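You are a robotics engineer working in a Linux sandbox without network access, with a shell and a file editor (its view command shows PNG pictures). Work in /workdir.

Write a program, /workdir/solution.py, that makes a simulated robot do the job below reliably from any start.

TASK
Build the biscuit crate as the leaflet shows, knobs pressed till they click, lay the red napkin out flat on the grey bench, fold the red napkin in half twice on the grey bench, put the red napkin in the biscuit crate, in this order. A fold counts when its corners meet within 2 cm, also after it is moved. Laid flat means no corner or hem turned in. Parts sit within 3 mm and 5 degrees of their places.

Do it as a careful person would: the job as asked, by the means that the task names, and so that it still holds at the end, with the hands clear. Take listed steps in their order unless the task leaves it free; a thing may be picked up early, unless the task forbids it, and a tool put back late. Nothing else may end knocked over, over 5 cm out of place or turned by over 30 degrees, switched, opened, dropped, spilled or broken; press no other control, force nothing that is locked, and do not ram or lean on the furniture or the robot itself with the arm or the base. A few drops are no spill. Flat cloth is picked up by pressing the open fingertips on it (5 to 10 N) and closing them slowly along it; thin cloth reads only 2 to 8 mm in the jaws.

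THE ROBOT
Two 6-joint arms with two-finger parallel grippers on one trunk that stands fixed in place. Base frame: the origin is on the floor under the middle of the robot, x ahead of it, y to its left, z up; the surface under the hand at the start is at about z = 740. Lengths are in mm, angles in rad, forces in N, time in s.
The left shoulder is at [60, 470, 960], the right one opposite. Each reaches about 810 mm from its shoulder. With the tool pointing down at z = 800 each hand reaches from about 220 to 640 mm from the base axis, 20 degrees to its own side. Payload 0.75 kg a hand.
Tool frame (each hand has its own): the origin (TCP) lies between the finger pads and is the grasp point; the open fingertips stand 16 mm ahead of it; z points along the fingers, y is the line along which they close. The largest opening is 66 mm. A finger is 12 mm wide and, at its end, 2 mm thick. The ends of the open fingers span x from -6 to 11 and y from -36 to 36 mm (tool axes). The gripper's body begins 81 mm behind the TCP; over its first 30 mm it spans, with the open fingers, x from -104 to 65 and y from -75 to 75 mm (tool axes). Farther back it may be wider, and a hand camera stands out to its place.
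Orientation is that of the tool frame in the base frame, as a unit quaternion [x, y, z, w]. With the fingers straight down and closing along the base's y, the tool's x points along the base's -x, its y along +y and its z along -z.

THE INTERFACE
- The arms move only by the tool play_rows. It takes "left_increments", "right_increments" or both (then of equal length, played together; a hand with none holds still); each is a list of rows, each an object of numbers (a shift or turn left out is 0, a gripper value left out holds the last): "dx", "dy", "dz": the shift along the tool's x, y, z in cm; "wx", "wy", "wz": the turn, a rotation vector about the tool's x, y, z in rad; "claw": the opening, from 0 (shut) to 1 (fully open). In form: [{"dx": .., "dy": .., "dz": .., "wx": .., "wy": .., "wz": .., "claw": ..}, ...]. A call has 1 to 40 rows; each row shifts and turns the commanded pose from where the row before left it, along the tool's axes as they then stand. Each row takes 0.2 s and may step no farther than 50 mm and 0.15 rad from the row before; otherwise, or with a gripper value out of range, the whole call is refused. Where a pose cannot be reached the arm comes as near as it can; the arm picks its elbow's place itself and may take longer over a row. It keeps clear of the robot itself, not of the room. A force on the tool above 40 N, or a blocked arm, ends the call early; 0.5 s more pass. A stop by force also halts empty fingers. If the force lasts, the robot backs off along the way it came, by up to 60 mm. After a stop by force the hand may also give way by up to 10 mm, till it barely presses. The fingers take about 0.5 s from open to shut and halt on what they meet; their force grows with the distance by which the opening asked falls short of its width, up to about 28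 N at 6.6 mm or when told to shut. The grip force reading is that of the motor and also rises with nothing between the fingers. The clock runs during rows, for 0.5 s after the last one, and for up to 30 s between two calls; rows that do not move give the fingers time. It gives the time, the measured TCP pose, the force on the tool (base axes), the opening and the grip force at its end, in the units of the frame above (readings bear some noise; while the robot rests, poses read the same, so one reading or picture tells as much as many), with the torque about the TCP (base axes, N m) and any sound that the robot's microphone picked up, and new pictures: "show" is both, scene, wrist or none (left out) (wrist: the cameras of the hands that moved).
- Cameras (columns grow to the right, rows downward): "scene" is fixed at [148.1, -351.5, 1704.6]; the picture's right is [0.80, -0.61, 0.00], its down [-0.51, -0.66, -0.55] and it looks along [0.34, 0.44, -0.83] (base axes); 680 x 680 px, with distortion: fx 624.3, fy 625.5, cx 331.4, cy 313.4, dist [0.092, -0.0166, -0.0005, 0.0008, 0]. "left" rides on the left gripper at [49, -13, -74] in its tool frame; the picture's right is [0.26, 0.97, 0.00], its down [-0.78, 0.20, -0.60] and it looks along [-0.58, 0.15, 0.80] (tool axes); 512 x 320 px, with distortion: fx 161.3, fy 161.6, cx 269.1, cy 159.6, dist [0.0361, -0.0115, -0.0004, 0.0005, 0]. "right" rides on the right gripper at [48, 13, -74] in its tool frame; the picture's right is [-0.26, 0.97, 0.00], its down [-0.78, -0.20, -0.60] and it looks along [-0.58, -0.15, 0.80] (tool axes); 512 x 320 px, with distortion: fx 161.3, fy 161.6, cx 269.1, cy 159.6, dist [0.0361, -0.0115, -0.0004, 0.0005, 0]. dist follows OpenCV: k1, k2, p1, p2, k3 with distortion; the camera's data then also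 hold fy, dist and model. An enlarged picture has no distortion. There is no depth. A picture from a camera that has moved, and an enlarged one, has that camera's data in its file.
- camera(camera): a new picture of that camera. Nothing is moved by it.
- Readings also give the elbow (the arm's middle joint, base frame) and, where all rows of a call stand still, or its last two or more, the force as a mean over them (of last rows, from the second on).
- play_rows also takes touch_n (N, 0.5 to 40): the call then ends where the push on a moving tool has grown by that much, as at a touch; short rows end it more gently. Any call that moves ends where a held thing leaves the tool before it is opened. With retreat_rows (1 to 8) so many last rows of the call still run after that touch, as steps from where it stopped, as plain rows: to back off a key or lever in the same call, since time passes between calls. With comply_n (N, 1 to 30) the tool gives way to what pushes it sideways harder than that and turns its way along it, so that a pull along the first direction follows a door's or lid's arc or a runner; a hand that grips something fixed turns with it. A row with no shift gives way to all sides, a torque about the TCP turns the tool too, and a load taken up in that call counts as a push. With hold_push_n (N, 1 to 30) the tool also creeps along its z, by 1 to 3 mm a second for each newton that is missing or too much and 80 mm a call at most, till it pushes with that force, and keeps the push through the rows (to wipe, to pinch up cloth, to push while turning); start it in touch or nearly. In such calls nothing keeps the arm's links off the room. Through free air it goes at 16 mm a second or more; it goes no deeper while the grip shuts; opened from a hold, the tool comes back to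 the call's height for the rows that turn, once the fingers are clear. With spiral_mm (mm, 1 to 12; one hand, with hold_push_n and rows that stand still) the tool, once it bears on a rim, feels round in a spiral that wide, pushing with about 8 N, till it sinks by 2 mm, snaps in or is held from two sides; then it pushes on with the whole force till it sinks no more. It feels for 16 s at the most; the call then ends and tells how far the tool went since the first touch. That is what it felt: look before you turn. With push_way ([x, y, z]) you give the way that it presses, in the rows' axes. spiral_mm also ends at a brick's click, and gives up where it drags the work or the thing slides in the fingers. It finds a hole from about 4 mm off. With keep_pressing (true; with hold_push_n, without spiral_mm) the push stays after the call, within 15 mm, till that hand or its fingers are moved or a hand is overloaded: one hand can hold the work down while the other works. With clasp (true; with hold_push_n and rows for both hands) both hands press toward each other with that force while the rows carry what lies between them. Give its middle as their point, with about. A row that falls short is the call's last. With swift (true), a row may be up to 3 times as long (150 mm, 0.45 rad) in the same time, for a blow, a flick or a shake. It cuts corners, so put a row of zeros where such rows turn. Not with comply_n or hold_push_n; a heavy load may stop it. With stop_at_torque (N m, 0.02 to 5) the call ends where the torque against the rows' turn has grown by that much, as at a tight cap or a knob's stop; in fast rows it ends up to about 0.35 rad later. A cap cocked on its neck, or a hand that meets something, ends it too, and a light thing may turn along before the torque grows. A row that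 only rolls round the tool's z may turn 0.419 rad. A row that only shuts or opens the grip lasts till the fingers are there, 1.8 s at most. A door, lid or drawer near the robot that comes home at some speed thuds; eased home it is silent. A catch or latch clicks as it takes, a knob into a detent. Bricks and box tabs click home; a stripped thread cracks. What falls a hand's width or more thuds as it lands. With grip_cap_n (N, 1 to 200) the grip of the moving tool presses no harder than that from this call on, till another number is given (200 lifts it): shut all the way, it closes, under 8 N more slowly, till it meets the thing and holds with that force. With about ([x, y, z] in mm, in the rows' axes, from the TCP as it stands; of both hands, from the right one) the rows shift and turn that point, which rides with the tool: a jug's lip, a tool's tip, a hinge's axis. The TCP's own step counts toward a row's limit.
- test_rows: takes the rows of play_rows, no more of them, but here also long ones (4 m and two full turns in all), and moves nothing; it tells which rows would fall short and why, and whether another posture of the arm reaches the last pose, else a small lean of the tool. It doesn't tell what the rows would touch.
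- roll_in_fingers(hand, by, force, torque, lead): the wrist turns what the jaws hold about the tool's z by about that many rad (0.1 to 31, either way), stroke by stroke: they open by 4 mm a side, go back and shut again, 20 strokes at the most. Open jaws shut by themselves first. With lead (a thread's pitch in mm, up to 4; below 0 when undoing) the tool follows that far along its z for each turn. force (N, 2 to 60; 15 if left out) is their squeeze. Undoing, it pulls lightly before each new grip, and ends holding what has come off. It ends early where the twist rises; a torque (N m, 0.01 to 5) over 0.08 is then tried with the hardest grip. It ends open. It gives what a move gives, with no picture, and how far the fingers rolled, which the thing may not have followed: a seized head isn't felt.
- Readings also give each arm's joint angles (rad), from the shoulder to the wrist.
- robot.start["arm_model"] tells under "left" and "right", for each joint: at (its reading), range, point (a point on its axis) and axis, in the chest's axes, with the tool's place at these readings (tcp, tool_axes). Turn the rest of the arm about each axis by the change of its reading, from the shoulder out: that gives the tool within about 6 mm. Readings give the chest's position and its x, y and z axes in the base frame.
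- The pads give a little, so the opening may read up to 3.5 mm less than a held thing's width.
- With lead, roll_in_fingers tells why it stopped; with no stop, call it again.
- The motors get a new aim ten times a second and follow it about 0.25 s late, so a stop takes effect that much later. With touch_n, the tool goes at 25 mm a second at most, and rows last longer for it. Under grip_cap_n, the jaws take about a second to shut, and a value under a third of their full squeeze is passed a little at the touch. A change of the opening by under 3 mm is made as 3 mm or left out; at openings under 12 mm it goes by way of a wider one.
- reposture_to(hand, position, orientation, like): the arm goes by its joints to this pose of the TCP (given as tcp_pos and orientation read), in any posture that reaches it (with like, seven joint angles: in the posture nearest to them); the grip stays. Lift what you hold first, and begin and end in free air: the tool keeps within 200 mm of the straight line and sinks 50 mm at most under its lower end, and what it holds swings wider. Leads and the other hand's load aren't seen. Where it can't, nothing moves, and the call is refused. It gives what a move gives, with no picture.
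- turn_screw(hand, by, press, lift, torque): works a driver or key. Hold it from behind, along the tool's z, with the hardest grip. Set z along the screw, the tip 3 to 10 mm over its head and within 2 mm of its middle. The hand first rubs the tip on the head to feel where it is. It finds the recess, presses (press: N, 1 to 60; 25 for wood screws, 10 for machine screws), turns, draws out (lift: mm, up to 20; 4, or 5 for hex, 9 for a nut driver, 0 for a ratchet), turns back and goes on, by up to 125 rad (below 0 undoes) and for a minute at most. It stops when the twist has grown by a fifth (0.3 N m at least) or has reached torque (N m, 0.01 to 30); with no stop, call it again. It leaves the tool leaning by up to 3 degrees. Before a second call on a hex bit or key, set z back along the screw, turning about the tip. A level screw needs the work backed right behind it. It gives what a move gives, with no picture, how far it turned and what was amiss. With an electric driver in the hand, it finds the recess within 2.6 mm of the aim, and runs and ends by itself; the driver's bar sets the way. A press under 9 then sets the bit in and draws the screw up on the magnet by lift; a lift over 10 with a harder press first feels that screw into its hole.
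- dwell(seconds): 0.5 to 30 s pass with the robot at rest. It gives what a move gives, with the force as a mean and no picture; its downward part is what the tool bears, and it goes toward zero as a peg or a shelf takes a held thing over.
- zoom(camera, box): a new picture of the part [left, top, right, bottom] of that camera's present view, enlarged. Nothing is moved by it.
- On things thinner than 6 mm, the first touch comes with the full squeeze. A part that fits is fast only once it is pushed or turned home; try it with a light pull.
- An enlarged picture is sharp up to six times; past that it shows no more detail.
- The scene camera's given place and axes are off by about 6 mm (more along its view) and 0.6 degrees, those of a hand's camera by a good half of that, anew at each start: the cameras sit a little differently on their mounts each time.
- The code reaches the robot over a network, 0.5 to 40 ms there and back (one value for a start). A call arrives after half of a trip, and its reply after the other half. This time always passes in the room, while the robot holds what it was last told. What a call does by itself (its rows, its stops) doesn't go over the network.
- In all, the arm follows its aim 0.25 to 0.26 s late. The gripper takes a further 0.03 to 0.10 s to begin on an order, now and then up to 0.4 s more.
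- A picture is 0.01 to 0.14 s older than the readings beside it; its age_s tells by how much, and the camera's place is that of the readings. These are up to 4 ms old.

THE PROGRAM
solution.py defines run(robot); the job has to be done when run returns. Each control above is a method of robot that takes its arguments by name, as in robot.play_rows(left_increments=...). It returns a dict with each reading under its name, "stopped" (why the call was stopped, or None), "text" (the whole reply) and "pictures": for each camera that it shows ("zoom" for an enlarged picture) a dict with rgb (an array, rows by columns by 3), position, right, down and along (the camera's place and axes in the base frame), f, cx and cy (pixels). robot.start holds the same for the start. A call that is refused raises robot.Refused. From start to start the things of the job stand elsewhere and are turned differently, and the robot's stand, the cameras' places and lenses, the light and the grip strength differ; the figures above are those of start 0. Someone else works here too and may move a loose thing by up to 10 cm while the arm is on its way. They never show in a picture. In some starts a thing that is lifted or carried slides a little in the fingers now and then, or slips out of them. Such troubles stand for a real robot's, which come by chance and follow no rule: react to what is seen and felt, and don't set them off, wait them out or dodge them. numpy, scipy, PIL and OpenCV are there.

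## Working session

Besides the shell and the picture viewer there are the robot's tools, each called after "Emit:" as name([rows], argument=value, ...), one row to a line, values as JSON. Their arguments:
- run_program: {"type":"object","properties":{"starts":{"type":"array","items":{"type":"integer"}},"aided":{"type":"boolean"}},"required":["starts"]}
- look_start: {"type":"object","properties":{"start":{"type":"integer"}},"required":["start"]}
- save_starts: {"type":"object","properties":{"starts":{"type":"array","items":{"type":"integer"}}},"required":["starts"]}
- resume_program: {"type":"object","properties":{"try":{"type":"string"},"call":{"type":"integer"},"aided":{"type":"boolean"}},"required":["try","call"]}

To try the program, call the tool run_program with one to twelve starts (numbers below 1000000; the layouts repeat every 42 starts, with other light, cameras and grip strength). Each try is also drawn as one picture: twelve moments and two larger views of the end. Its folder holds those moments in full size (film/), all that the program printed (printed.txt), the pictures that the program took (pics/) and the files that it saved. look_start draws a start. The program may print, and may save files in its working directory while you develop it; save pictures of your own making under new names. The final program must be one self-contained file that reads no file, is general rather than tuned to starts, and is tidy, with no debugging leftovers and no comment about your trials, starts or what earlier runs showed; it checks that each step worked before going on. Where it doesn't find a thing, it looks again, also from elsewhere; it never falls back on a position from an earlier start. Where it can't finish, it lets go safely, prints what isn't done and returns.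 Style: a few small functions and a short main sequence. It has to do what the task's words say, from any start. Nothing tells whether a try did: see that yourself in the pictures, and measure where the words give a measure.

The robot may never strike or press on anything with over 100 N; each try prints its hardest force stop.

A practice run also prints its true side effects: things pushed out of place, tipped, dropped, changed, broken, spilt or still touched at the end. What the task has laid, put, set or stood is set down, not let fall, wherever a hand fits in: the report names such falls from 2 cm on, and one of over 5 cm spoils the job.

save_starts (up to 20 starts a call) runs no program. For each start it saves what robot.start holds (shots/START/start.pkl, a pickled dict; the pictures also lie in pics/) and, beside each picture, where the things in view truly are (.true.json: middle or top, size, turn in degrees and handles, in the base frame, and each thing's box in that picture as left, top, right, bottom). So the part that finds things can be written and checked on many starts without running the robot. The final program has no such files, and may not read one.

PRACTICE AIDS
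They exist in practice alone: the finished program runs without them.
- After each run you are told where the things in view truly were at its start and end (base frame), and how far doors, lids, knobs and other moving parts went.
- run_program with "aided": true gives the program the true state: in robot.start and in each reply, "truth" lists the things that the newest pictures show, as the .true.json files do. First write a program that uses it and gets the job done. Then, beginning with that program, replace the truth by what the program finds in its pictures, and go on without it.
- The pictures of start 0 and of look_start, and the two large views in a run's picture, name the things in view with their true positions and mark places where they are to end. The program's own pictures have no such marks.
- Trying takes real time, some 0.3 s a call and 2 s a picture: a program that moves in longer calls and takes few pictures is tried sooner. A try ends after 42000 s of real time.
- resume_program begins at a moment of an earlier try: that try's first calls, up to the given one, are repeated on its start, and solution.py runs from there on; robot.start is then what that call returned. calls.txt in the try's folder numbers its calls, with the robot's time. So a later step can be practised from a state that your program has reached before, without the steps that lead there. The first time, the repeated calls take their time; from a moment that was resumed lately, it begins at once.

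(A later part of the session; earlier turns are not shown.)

```bash
cd /workdir && ls && wc -l lib/*.py && cat lib/n_flat.py
```

```text
exp
exp0.py
fake.py
last.sh
lastn.sh
lg.sh
lib
lib_v1
lib_v10
lib_v11
lib_v2
lib_v3
lib_v4
lib_v5
lib_v6
lib_v7
lib_v8
lib_v9
lk.py
load.py
mk.sh
mock.py
montage.py
pics
runs
shots
show.py
solution.py
start0
strip.py
sub.py
t1.py
t10.py
t11.py
t12.py
t13.py
t14.py
t15.py
t16.py
t17.py
t18.py
t19.py
t2.py
t20.py
t21.py
t22.py
t23.py
t24.py
t25.py
t26.py
t3.py
t4.py
t5.py
t6.py
t7.py
t8.py
t9.py
tmp
    81 lib/a_geom.py
    38 lib/base0.py
    84 lib/c_eye.py
    65 lib/d_shape.py
   117 lib/dev.py
   178 lib/e_fit.py
    35 lib/f_parts.py
   272 lib/g_arm.py
   100 lib/h_cell.py
    30 lib/i_find.py
   266 lib/j_crate.py
   318 lib/k_knobs.py
   194 lib/l_napkin.py
   267 lib/m_hold.py
   259 lib/n_flat.py
   144 lib/o_fold.py
    81 lib/p_main.py
  2529 total


# ---------------------------------------------------------------- laying the napkin flat

NEAR_HEM = 295.0                         # the napkin is laid out from here
SPAN = SIDE - 2 * DEPTH + 1              # how far apart the hands are when they hold the two ends of a hem
HEMS = [3, 0], [2, 1], [2, 3], [0, 1]     # the corners at the ends of each hem, for the left hand and for the right
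DIAGONALS = np.array([[-1, -1, 0], [1, -1, 0], [1, 1, 0], [-1, 1, 0]])
FLAT_AT = [NEAR_HEM + SIDE / 2, 0, BENCH + 1] + SIDE / 2 * DIAGONALS      # where its corners belong


def by_corner(T):
    """The places on a corner's two hems where it can be taken, each with the heading into the cloth."""
    return [(apply(T, (DEPTH - 1) * hem), heading(T[:3, :3] @ inward)) for hem, inward in ((X, Y), (Y, X))]


def hardship(cell, arm, hem):
    return footing(cell, arm, hem[0] + (DEPTH / 2 - 7) * level(hem[1]), hem[1], DEPTH + 16)[0]


def take_best(cell, offers, depth=DEPTH):
    """Of offers (cost, arm, place on the napkin's edge), takes the one that is easiest. Gives the arm, or None."""
    offers = sorted(((cost + cell.chance.uniform(0, 0.7) + 5 * sum(np.linalg.norm(hem[0] - spot) < 25 for spot in cell.missed), arm, hem)
                     for cost, arm, hem in offers), key=lambda offer: offer[0])
    rated = [(cost + hardship(cell, arm, hem), arm, hem) for cost, arm, hem in offers[:24]]
    cost, arm, hem = min(rated, key=lambda offer: offer[0], default=(np.inf, None, None))
    log('take best', cost, arm and arm.side, hem)
    if cost < 9:
        taken = scoop(cell, {arm: hem}, depth) and got_hold(arm)
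        cell.missed = [] if taken else cell.missed[-3:] + [hem[0]]
        return arm if taken else None


def corner_offers(corners, arms):
    return [(50 * max(differs - 0.13, 0), arm, hem) for differs, T, _ in corners for hem in by_corner(T) for arm in arms]


def rim_offers(look, arms, away_from):
    """Places on the napkin's outline: the cheapest are those on a hem, far from a given point."""
    rim = look.rim()
    far = np.array([np.linalg.norm(point - away_from) for point, _, _ in rim])
    return [(4.5 - 2 * hemlike + (far.max() - d) / 30, arm, (point, inward)) for (point, inward, hemlike), d in zip(rim, far) for arm in arms]


def side_offers(look, tail, arm):
    """Places on the outline of the trailed napkin, about a third of a hem's length from its end."""
    for point, inward, hemlike in look.rim():
        far = np.linalg.norm(point - tail)
        if 80 < far < 150:
            yield abs(far - 112) / 25 + 4 * (1 - hemlike), arm, (point, inward)


def trail(arm, start, end, twist=0.0):
    """Lifts the napkin till it hangs free from one hand, and lowers it on a slope from one place to another,
    so that its lowest corner lies open behind."""
    start, end, now = np.r_[start, BENCH], np.r_[end, BENCH], stance_of(arm)
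    x, y, facing = min(now[0], 590), now[1], now[5] + 90 * arm.inner
    stops = [x, max(y, -400), BENCH + 200], [x, max(y, -380), BENCH + 445], [x, max(y, min(start[1], -190)), BENCH + 445]
    stances = [holding(arm, stop, facing) for stop in stops]
    arm.inner, inward = -side_of(arm), heading(start - end) + twist
    glide({arm: stances + [holding(arm, start + 445 * Z, inward)]}, 22, 5)
    nap(arm.robot, 'hung')
    glide({arm: [holding(arm, start + k * (end - start) + up * Z, inward) for k, up in ((0.25, 385), (0.6, 270), (1, 120))]})


def put_aside(cell):
    """Sees to it that the napkin is out of the crate's way, at the far right of the bench."""
    for _ in range(8):
        look = find_napkin(cell, (480, -270))
        nap(cell.robot, 'aside')
        log('in lane', np.sum(look.points[:, 0] < 535) * DOT ** 2, look.area)
        if np.sum(look.points[:, 0] < 535) * DOT ** 2 < 300:
            return
        arm = take_best(cell, corner_offers(look.corners(), [cell.right]) + rim_offers(look, [cell.right], look.points.mean(0)))
        if arm:
            trail(arm, (632, -215), (640, -410))
            let_go(arm)
    raise Failed("the napkin is in the crate's way")


def abreast(cell):
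    """How each hand's inner finger has to point for the hands to stand side by side without twisting what they hold."""
    turned = wrap(90 - heading(stance_of(cell.left) - stance_of(cell.right)))
    return {arm: np.clip(stance_of(arm)[5] + turned + 44 * side_of(arm), -146, 146) - 44 * side_of(arm) + 90 * arm.inner for arm in cell.arms}


def carry(inwards, span, stops, **options):
    """Takes both hands, side by side, through stops (x, height), each with its inner finger toward its heading."""
    glide({arm: [holding(arm, [x, side_of(arm) * span / 2, BENCH + up], inward) for x, up in stops] for arm, inward in inwards.items()}, **options)


def lay_out(cell, unsure=None):
    """Hangs the napkin from the two corners that the hands hold, and brushes it down onto the bench toward the robot.
    A hand that may have either hem of its corner is turned toward the other hand."""
    inwards = {arm: -75 * side_of(arm) if arm is unsure else inward for arm, inward in abreast(cell).items()}
    log('lay out', [round(wrap(v)) for v in inwards.values()])
    back_off(cell.arms, 110)
    carry(inwards, SPAN, ((470, 345), (632, 340)), step=22, rest=5)
    nap(cell.robot, 'hang2')
    carry(inwards, SPAN, ((626, 282), (560, 228), (462, 155), (378, 78), (340, 38), (NEAR_HEM + DEPTH, 26)), step=12)
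    let_go(*cell.arms)


def by_the_tail(cell, other):
    """With the hem beside the opposite corner in the other hand, the napkin hangs with a neighbouring corner lowest.
    Laid down, it shows that corner, and the other hand takes it. False if no corner lies open there."""
    span = min(np.linalg.norm((stance_of(cell.left) - stance_of(cell.right))[:3]) + 8, 300)
    back_off(cell.arms, 110)
    inwards = abreast(cell)
    carry(inwards, span, ((400, 300), (275, 295)), step=20, rest=5)
    carry(inwards, span, ((380, 230), (500, 130), (590, 30)))
    log('span', span)
    nap(cell.robot, 'tri')
    let_go(other)
    for _ in range(2):
        look = look_over(cell, other, (400, 0))
        apex = look.points[np.argmin(look.points[:, 0])]
        near = [corner for corner in look.corners() if corner[1][0, 3] < min(apex[0] + 45, 440)]
        log('apex', apex, [(round(d, 2), T[:2, 3].round()) for d, T, _ in near])
        if take_best(cell, corner_offers(near, [other]) + (rim_offers(look, [other], apex + 400 * X) if apex[0] < 400 else [])):
            return True
    return False


def next_corner(cell, holder):
    """With one corner in a hand, trails the napkin over the bench and gets a neighbouring corner into the other hand.
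    Where the first hand turns out to hold no corner, the other takes over by the trailing end. Gives the hand that was first, or None."""
    for _ in range(7):
        other, side = next(arm for arm in cell.arms if arm is not holder), side_of(holder)
        park(other)
        trail(holder, (320, -150 * side), (575, 205 * side), cell.chance.uniform(-40, 40))
        nap(cell.robot, 'kite')
        look, head = look_over(cell, other, (420, -20 * side), 210), stance_of(holder)[:3] * [1, 1, 0] + BENCH * Z
        if look.area < 0.1 * SIDE ** 2 or np.linalg.norm(look.points - head, axis=1).min() > 130:
            break
        tail = look.points[np.argmax((look.points - head) @ [-0.6, -0.8 * side, 0])]
        length, corners = np.linalg.norm(tail - head), [(c, np.linalg.norm(c[1][:3, 3] - head)) for c in look.corners()]
        flanks = [c for c, far in corners if c[0] < 0.165 and 170 < far < min(length - 70, 275)]
        log('KITE', length, tail, [(round(c[0], 2), round(far)) for c, far in corners], 'flanks', len(flanks), 'hems', 1)
        if length <= 335:
            offers = corner_offers([c for c, far in corners if far > 170], [other]) + rim_offers(look, [other], head + 100 * Z)
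            if not any(take_best(cell, offers) for _ in range(2)):
                break
            let_go(holder)
            holder = other
        elif take_best(cell, corner_offers(flanks, [other])) or take_best(cell, side_offers(look, tail, other)) and by_the_tail(cell, other):
            return holder
    let_go(holder)


def take_hem(cell, corners):
    """Takes two corners that lie open at the ends of one hem, one with each hand. False if that fails."""
    offers = []
    for (a, left, _), (b, right, _) in itertools.permutations(corners, 2):
        across = left[:3, 3] - right[:3, 3]
        if 265 < np.linalg.norm(across) < SIDE + 15 and across[1] > -40 and min(max(unit(across) @ T[:3, :2] * k) for T, k in ((left, -1), (right, 1))) > 0.87:
            holds = [min(((hardship(cell, arm, hem) + cell.chance.uniform(0, 1), hem) for hem in by_corner(T)), key=lambda hold: hold[0])
                     for arm, T in zip(cell.arms, (left, right))]
            offers.append((20 * (a + b - 0.2) + holds[0][0] + holds[1][0], [hem for _, hem in holds]))
    cost, hems = min(offers, key=lambda offer: offer[0], default=(np.inf, None))
    log('take hem', cost, hems, len(offers))
    return cost < 14 and scoop(cell, dict(zip(cell.arms, hems))) and got_hold(*cell.arms)


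def rubbing(arm, spot, by):
    """The route of a fingertip over the napkin."""
    last = eased(arm, np.r_[(spot + by)[:2], BENCH + 3, 0, 0, heading(spot - arm.shoulder)])
    first = eased(arm, np.r_[spot[:2], BENCH + 3, 0, 0, last[5]])
    lean = max(first, last, key=lambda stance: np.hypot(*stance[3:5]))[3:]
    return [np.r_[stance[:3], lean] for stance in (first, last)]


def pull_ends(cell, tips, hem, goals):
    """Draws the two ends of a hem to these places with the fingertips."""
    slide({arm: rubbing(arm, tips[i] + 32 * unit(tips.mean(0) - tips[i]), goal - tips[i]) for arm, i, goal in zip(cell.arms, hem, goals)})


def stretch(cell, tips, hem):
    """Draws the two ends of a hem apart."""
    along, middle = unit(np.subtract(*tips[hem])), tips[hem].mean(0)
    off = (FLAT_AT[hem].mean(0) - middle) @ along
    log('STRETCH', hem, off)
    pull_ends(cell, tips, hem, middle + np.outer(off - np.clip(off, -12, 12) + np.array([1, -1]) * (SIDE / 2 + 5), along))


def smooth(cell, tips, place):
    """Pins the napkin with one hand, and strokes over a place and off the edge with the other."""
    middle = tips.mean(0)
    way = unit(place - middle)
    edge = middle + way * SIDE / 2 / max(abs(way @ unit(tips[i] - tips[0])) for i in (1, 3))
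    pin, arm = cell.arms if way[1] < 0 else cell.arms[::-1]
    length = np.clip((edge - place) @ way + 60, 80, 130)
    log('SMOOTH', place, way, length)
    slide({pin: rubbing(pin, edge - (length + 190) * way, 0 * Z), arm: rubbing(arm, edge - length * way, (length + 8) * way)}, pin)


def in_place(corners):
    """Whether the napkin lies about square to the robot, where both hands can take it by the middle."""
    return np.all(np.abs(corners.mean(0) - FLAT_AT.mean(0))[:2] < 40) and abs(heading(corners[1] - corners[0])) < 14


def shake_out(cell, look, tips):
    """Takes the napkin up by the two ends of a hem, as directly as it can, and lays it out anew."""
    box, corners, spread = look.box(), look.corners(), look.area / SIDE ** 2
    log('CORNERS', [(round(d, 2), T[:2, 3].round(), round(heading(T[:, 0])), n) for d, T, n in corners])
    corners += [(0.2, frame(tips[i], turn(Z, heading(box[(i + 1) % 4] - box[i]))), 0) for i in range(4)
                if spread > 0.7 and np.linalg.norm(tips[i] - box[i]) < 32]
    if cell.chance.uniform() < (0.9 if spread > 0.58 else 0.5) and take_hem(cell, corners):
        return lay_out(cell)
    if spread > 0.7 and cell.chance.uniform() < 0.7:
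        return
    holder = take_best(cell, corner_offers(corners, cell.arms) + rim_offers(look, cell.arms, look.points.mean(0)))
    holder = holder or pluck_up(cell, look)
    holder = holder and next_corner(cell, holder)
    if holder:
        lay_out(cell, holder)


def pluck_up(cell, look):
    """Pinches the napkin somewhere well inside its outline. Gives the arm, or None."""
    inside = MAP[cv2.erode(np.uint8(look.mask), disc(22)) > 0]
    spot = cell.chance.choice(inside if len(inside) else look.points)
    arm = cell.left if spot[1] > 0 else cell.right
    return arm if pluck(cell, arm, spot) and got_hold(arm) else None


def touch_up(cell, look, tips, stretched):
    """One touch to a napkin that lies open: it is drawn to its place, a slack hem is stretched, or a flaw is stroked out."""
    slack = lambda hem: SIDE - np.linalg.norm(np.subtract(*tips[hem])) - 12 * stretched.count(hem)
    hem, found = max(HEMS, key=slack), flaws(look)
    if found == [] or np.abs(tips.mean(0) - FLAT_AT.mean(0)).max() > 50:
        hem = max(HEMS, key=lambda hem: np.sum(((FLAT_AT - tips) * DIAGONALS)[hem]))
        log('PLACE', hem)
        pull_ends(cell, tips, hem, FLAT_AT[hem])
    elif slack(hem) > (22 if found else 8):
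        stretched.append(hem)
        stretch(cell, tips, hem)
    else:
        box = look.box()
        smooth(cell, box, found[0] if found else box[np.argmax(np.linalg.norm(tips - box, axis=1) + cell.chance.uniform(0, 15, 4))])


def lay_flat(cell):
    """Works on the napkin, however it lies, till it is flat."""
    touches, stretched, near = 0, [], (520, -150)
    while cell.has_time():
        look = find_napkin(cell, near)
        nap(cell.robot, 'round')
        box, tips, near = look.box(), look.tips(), look.points.mean(0)
        if flaws(look) == [] and in_place(box):
            return
        log('   tips', np.linalg.norm(tips - box, axis=1), 'off', np.abs(tips - FLAT_AT).max(), 'sides', np.linalg.norm(tips - np.roll(tips, 1, axis=0), axis=1))
        if look.area > 0.72 * SIDE ** 2 and np.linalg.norm(tips - box, axis=1).max() < 55 and np.abs(tips - FLAT_AT).max() < 105 and touches < 7:
            touches += 1
            touch_up(cell, look, tips, stretched)
        else:
            touches, stretched, near = 0, [], FLAT_AT.mean(0)
            shake_out(cell, look, tips)
    raise Failed("the napkin is not laid flat")
```

```bash
cd /workdir && cat lib/o_fold.py lib/p_main.py exp/cloth.py
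```

```text
# ---------------------------------------------------------------- folding the napkin and putting it in

STRIP_AT = frame([NEAR_HEM + SIDE / 2, 15, BENCH + 1], turn(Z, -90))     # x points from the crease to the hems
CRATE_ASIDE = frame([378, -402, BENCH], turn(Z, -3))


def neat(look, layers):
    """Whether the napkin lies as one rectangle of the size that so many layers make, with the squares of its top layer in their rows."""
    corners, places = look.box(), look.squares(0.42)
    excess = np.sort(np.linalg.norm(corners - np.roll(corners, 1, axis=0), axis=1)) - SIDE / np.array([2, 2, layers / 2, layers / 2])
    numbers, steps = grid_of(places)
    bends = places - numbers @ steps
    regular = len(np.unique(numbers[np.linalg.norm(bends - np.median(bends, axis=0), axis=1) < 9], axis=0))
    log('NEAT', layers, excess, 'squares', len(places), 'regular', regular, np.sort(np.linalg.norm(bends - np.median(bends, axis=0), axis=1))[-6:])
    if ORACLE[0] is not None: return ORACLE[0] #D
    return regular >= 64 / layers - 2 and np.all(excess > -12) and np.all(excess < [14, 16, 20, 26])


def laid_corners(cell, layers):
    """The corners of the napkin, which has to lie flat or neatly folded."""
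    look = find_napkin(cell, (450, 0), 290)
    gaps(cell.robot, 'laid%d' % layers, layers)
    if not (neat(look, layers) if layers > 1 else flaws(look) == []):
        raise Failed("the napkin is not neatly folded")
    return look.box()


def pinch_middle(cell, corners, layers):
    """Pinches up a ridge across the middle of the napkin, with a hand at each end of it."""
    ends, opening = np.array([corners[2:].mean(0), corners[:2].mean(0)]), P.get('opening', 44)
    across = unit(ends[0] - ends[1])
    inward, stances = heading(across) - 90, {}
    for arm, end, inner, lean in zip(cell.arms, ends, (1, 1) if layers == 1 else (-1, 1), (0, 0) if layers == 1 else (-0.3, -0.2)):
        _, stances[arm], arm.inner = footing(cell, arm, end - P.get('inset', 20) * side_of(arm) * across, inward, opening, [inner], [lean])
        if stances[arm] is None:
            raise Failed("the napkin is out of reach")
        swing_over(arm, posed(stances[arm]), HOVER)
    come_near(stances, opening)
    touch(stances)
    bear(stances, P.get('press', 6))
    gather(dict.fromkeys(stances, 0), opening, 2 * layers, 0)
    w = [arm.width for arm in stances] #D
    lift_off(stances, 30, grip_cap_n=2 + 6 * layers)
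    log('  PINCHED', w, [arm.width for arm in stances], [arm.squeeze for arm in stances])
    gaps(cell.robot, 'pinched')
    peek(stances, 'up')
    return got_hold(*stances)


def lay_double(cell):
    """Lifts the ridge till both halves hang side by side, and draws them down on to the bench toward the robot."""
    starts = {arm: stance_of(arm) for arm in cell.arms}
    span = np.linalg.norm(np.subtract(*starts.values())[:2])
    route = lambda *stops: {arm: [holding(arm, [x, side_of(arm) * span / 2, BENCH + up], 0, start[3:5] + tipped(-X, lean)) for x, up, lean in stops]
                            for arm, start in starts.items()}
    glide({arm: [moved(start, 140 * Z)] for arm, start in starts.items()}, 12, 0)
    glide(route((560, 190, 0)), 14, 4)
    gaps(cell.robot, 'hung')
    glide(route((545, 150, 0), (490, 110, 0.15), (430, 55, 0.35), (385, 26, 0.5), (350, 17, 0.5)), 10, 2)
    gaps(cell.robot, 'down')
    peek(cell.arms, 'down')
    glide({arm: [moved(stance_of(arm), [-8, 0, 3])] for arm in cell.arms}, 3, 2, 24, grip_cap_n=200)
    glide({arm: [moved(stance_of(arm), [-22, 0, 18]), moved(stance_of(arm), [-22, 0, 90])] for arm in cell.arms}, 10)
    gaps(cell.robot, 'out')


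def turn_strip(cell, corners):
    """Turns the once folded napkin on the bench till one of its ends is toward the robot and its hems are on the right."""
    sides = corners - np.roll(corners, 1, axis=0)
    start = frame(corners.mean(0), turn(Z, wrap(heading(max(sides, key=np.linalg.norm)) + 135, 180) - 45))
    poses = [nudged(start, k * gap(start, STRIP_AT)) @ np.diag([1, 1 + 0.02 * k, 1, 1]) for k in np.linspace(0, 1, 10)]
    slide({arm: [eased(arm, np.r_[apply(T, spot)[:2], BENCH + 3, tipped(side_of(arm) * Y, 0.28), yaw + heading(T[:, 0])]) for T in poses]
           for arm, spot, yaw in ((cell.left, (0, 110, 0), 90), (cell.right, (-30, -120, 0), 45))})


def fold(cell, layers):
    for _ in range(5):
        corners = laid_corners(cell, layers)
        if layers == 2 and not (in_place(corners) and np.linalg.norm(corners[3] - corners[0]) < 0.7 * SIDE):
            turn_strip(cell, corners)
        elif pinch_middle(cell, corners, layers):
            return lay_double(cell)
    raise Failed("the napkin is not folded")


def take_folded(cell):
    """Takes the folded napkin by the place where its four corners meet, having drawn it to where the hand can stand upright there."""
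    arm = cell.right
    for _ in range(5):
        corners = laid_corners(cell, 4)
        inward, by = heading(corners[3] - corners[1]), [490, -115, BENCH + 1] - corners[1]
        if np.linalg.norm(by) > 50:
            lead = max(corners, key=lambda corner: corner @ by)
            first = holding(arm, lead + 42 * unit(corners.mean(0) - lead) + 3 * Z, heading(lead - arm.shoulder) + 90 * arm.inner)
            slide({arm: [first, eased(arm, moved(first, by))]})
        elif scoop(cell, {arm: (corners[1], inward)}, 54, 4, {arm: 1}, {arm: 0}):
            gaps(cell.robot, 'scooped')
            now = stance_of(arm)[:3]
            return glide({arm: [holding(arm, now + along * level(inward) + up * Z, inward) for along, up in ((25, 60), (110, 180), (120, 290))]}, 12)
    raise Failed("the folded napkin is not taken up")


def put_in(cell):
    """Lays the hanging napkin down from one corner of the crate toward the opposite one."""
    arm = cell.right

    def route(*stops):
        diagonal = cell.base.T @ frame(FLOOR * Z, turn(Z, 135))
        return {arm: [holding(arm, apply(diagonal, [along, 0, up]), heading(diagonal[:, 0])) for along, up in stops]}

    take_folded(cell)
    gaps(cell.robot, 'hang')
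    glide(route((70, 320)))
    watch_from(cell, 100)
    find_crate(cell)
    glide(route((70, 320), (100, 215)), 10, 3)
    glide(route((100, 190), (62, 140), (15, 88), (-26, 44), (-44, 13)), 8, 2)
    gaps(cell.robot, 'laid', cam='left')
    peek([arm], 'laid', 90)
    roll_out([arm], heading(cell.base.T[:, 0]) - 45, 28, 24, 180)
    look = look_in_crate(cell)
    gaps(cell.robot, 'in', 4, 'right')
    if not neat(look, 4):
        raise Failed("the napkin does not lie folded in the crate")


def look_in_crate(cell):
    return look_over(cell, cell.right, cell.base.T[:3, 3], 150, FLOOR + 3)


def take_out(cell):
    """Sees to it that the napkin is not in the crate."""
    for _ in range(6):
        back_off([cell.right], 180)
        look = look_in_crate(cell)
        inside = look.points[np.abs(apply(inv(cell.base.T), look.points)[:, :2]).max(1) < 110]
        if len(inside) * DOT ** 2 < 0.03 * SIDE ** 2:
            return
        spot = 0.6 * cell.base.T[:3, 3] + 0.4 * cell.chance.choice(inside)
        if pluck(cell, cell.right, spot, FLOOR + 2) and got_hold(cell.right):
            trail(cell.right, (320, 150), (500, -150))
            let_go(cell.right)


# ---------------------------------------------------------------- the job

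def free_hands(cell):
    """Sets down whatever the hands hold, and takes them clear."""
    room_over = relief(cell.things)
    for arm in cell.arms:
        for elsewhere in (False, True):
            with contextlib.suppress(Failed, cell.robot.Refused):
                if 1 < arm.width < 27 and arm.squeeze > 0.25:
                    if elsewhere:
                        arm.swing(frame([400, 330 * side_of(arm), CARRY + 25], pointing_down()))
                    spare = room_over(apply(arm.goal, hand_points(arm.width))) - 26
                    glide({arm: [at_height(arm, stance_of(arm)[2] - BENCH - max(spare, 0))]}, 10)
                break
        with contextlib.suppress(Failed, cell.robot.Refused):
            any(arm.play([arm.goal] * 3, max(arm.width, 36), grip_cap_n=200) for _ in range(2))
            back_off([arm], 170)
    for arm in cell.arms:
        with contextlib.suppress(Failed, cell.robot.Refused):
            park(arm)


def persist(cell, step, tries, undo=None):
    """Does a step. After a failure it frees the hands, undoes what is in the way, and begins the step anew."""
    for attempt in range(tries):
        try:
            if attempt and undo:
                undo(cell)
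            return step(cell)
        except (Failed, cell.robot.Refused) as reason:
            log('RETRY', step.__name__, reason)
            if attempt == tries - 1 or not cell.has_time():
                raise
            free_hands(cell)


def build_crate(cell):
    parts = survey(cell)
    for arm in cell.arms:
        calibrate(cell, arm, cell.base)
        park(arm)
    persist(cell, put_aside, 3)
    move_crate(cell, cell.left, CRATE_AT, 9)
    build_walls(cell, parts)
    checkpoint(cell, 'walls')
    if persist(cell, fit_knobs, 3):
        print("Not done: a knob is on its peg but was not heard to click.")


def make_room(cell):
    """Moves the crate from between the hands to the right."""
    put_aside(cell)
    move_crate(cell, cell.right, CRATE_ASIDE, 13)


def stow_napkin(cell):
    lay_flat(cell)
    checkpoint(cell, 'flat')
    fold(cell, 1)
    checkpoint(cell, 'once')
    fold(cell, 2)
    checkpoint(cell, 'twice')
    put_in(cell)


def run(robot):
    robot = Spy(robot) #D
    cell = Cell(robot)
    try:
        build_crate(cell)
        checkpoint(cell, 'built')
        persist(cell, make_room, 3)
        checkpoint(cell, 'room')
        persist(cell, stow_napkin, 30, take_out)
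        log('DONE')
    except (Failed, robot.Refused) as reason:
        print(f"Not done: {reason}.")
        log('FAILED', reason)
    free_hands(cell)


PATIENCE = 800.0; P['oracle'] = 24
def run(robot):
    robot = Spy(robot); cell = Cell(robot)
    try:
        parts = survey(cell)
        for arm in cell.arms:
            calibrate(cell, arm, cell.base); park(arm)
        persist(cell, make_room, 3); checkpoint(cell, 'room')
        def once(cell):
            lay_flat(cell); checkpoint(cell, 'flat'); PEEK[0] = True
            try:
                fold(cell, 1); checkpoint(cell, 'once')
                fold(cell, 2); checkpoint(cell, 'twice')
                laid_corners(cell, 4)
            finally: PEEK[0] = False
        persist(cell, once, 30); print('folded')
    except (Failed, robot.Refused) as reason:
        print(f"Not done: {reason}."); log('FAILED', reason)
    free_hands(cell)
```

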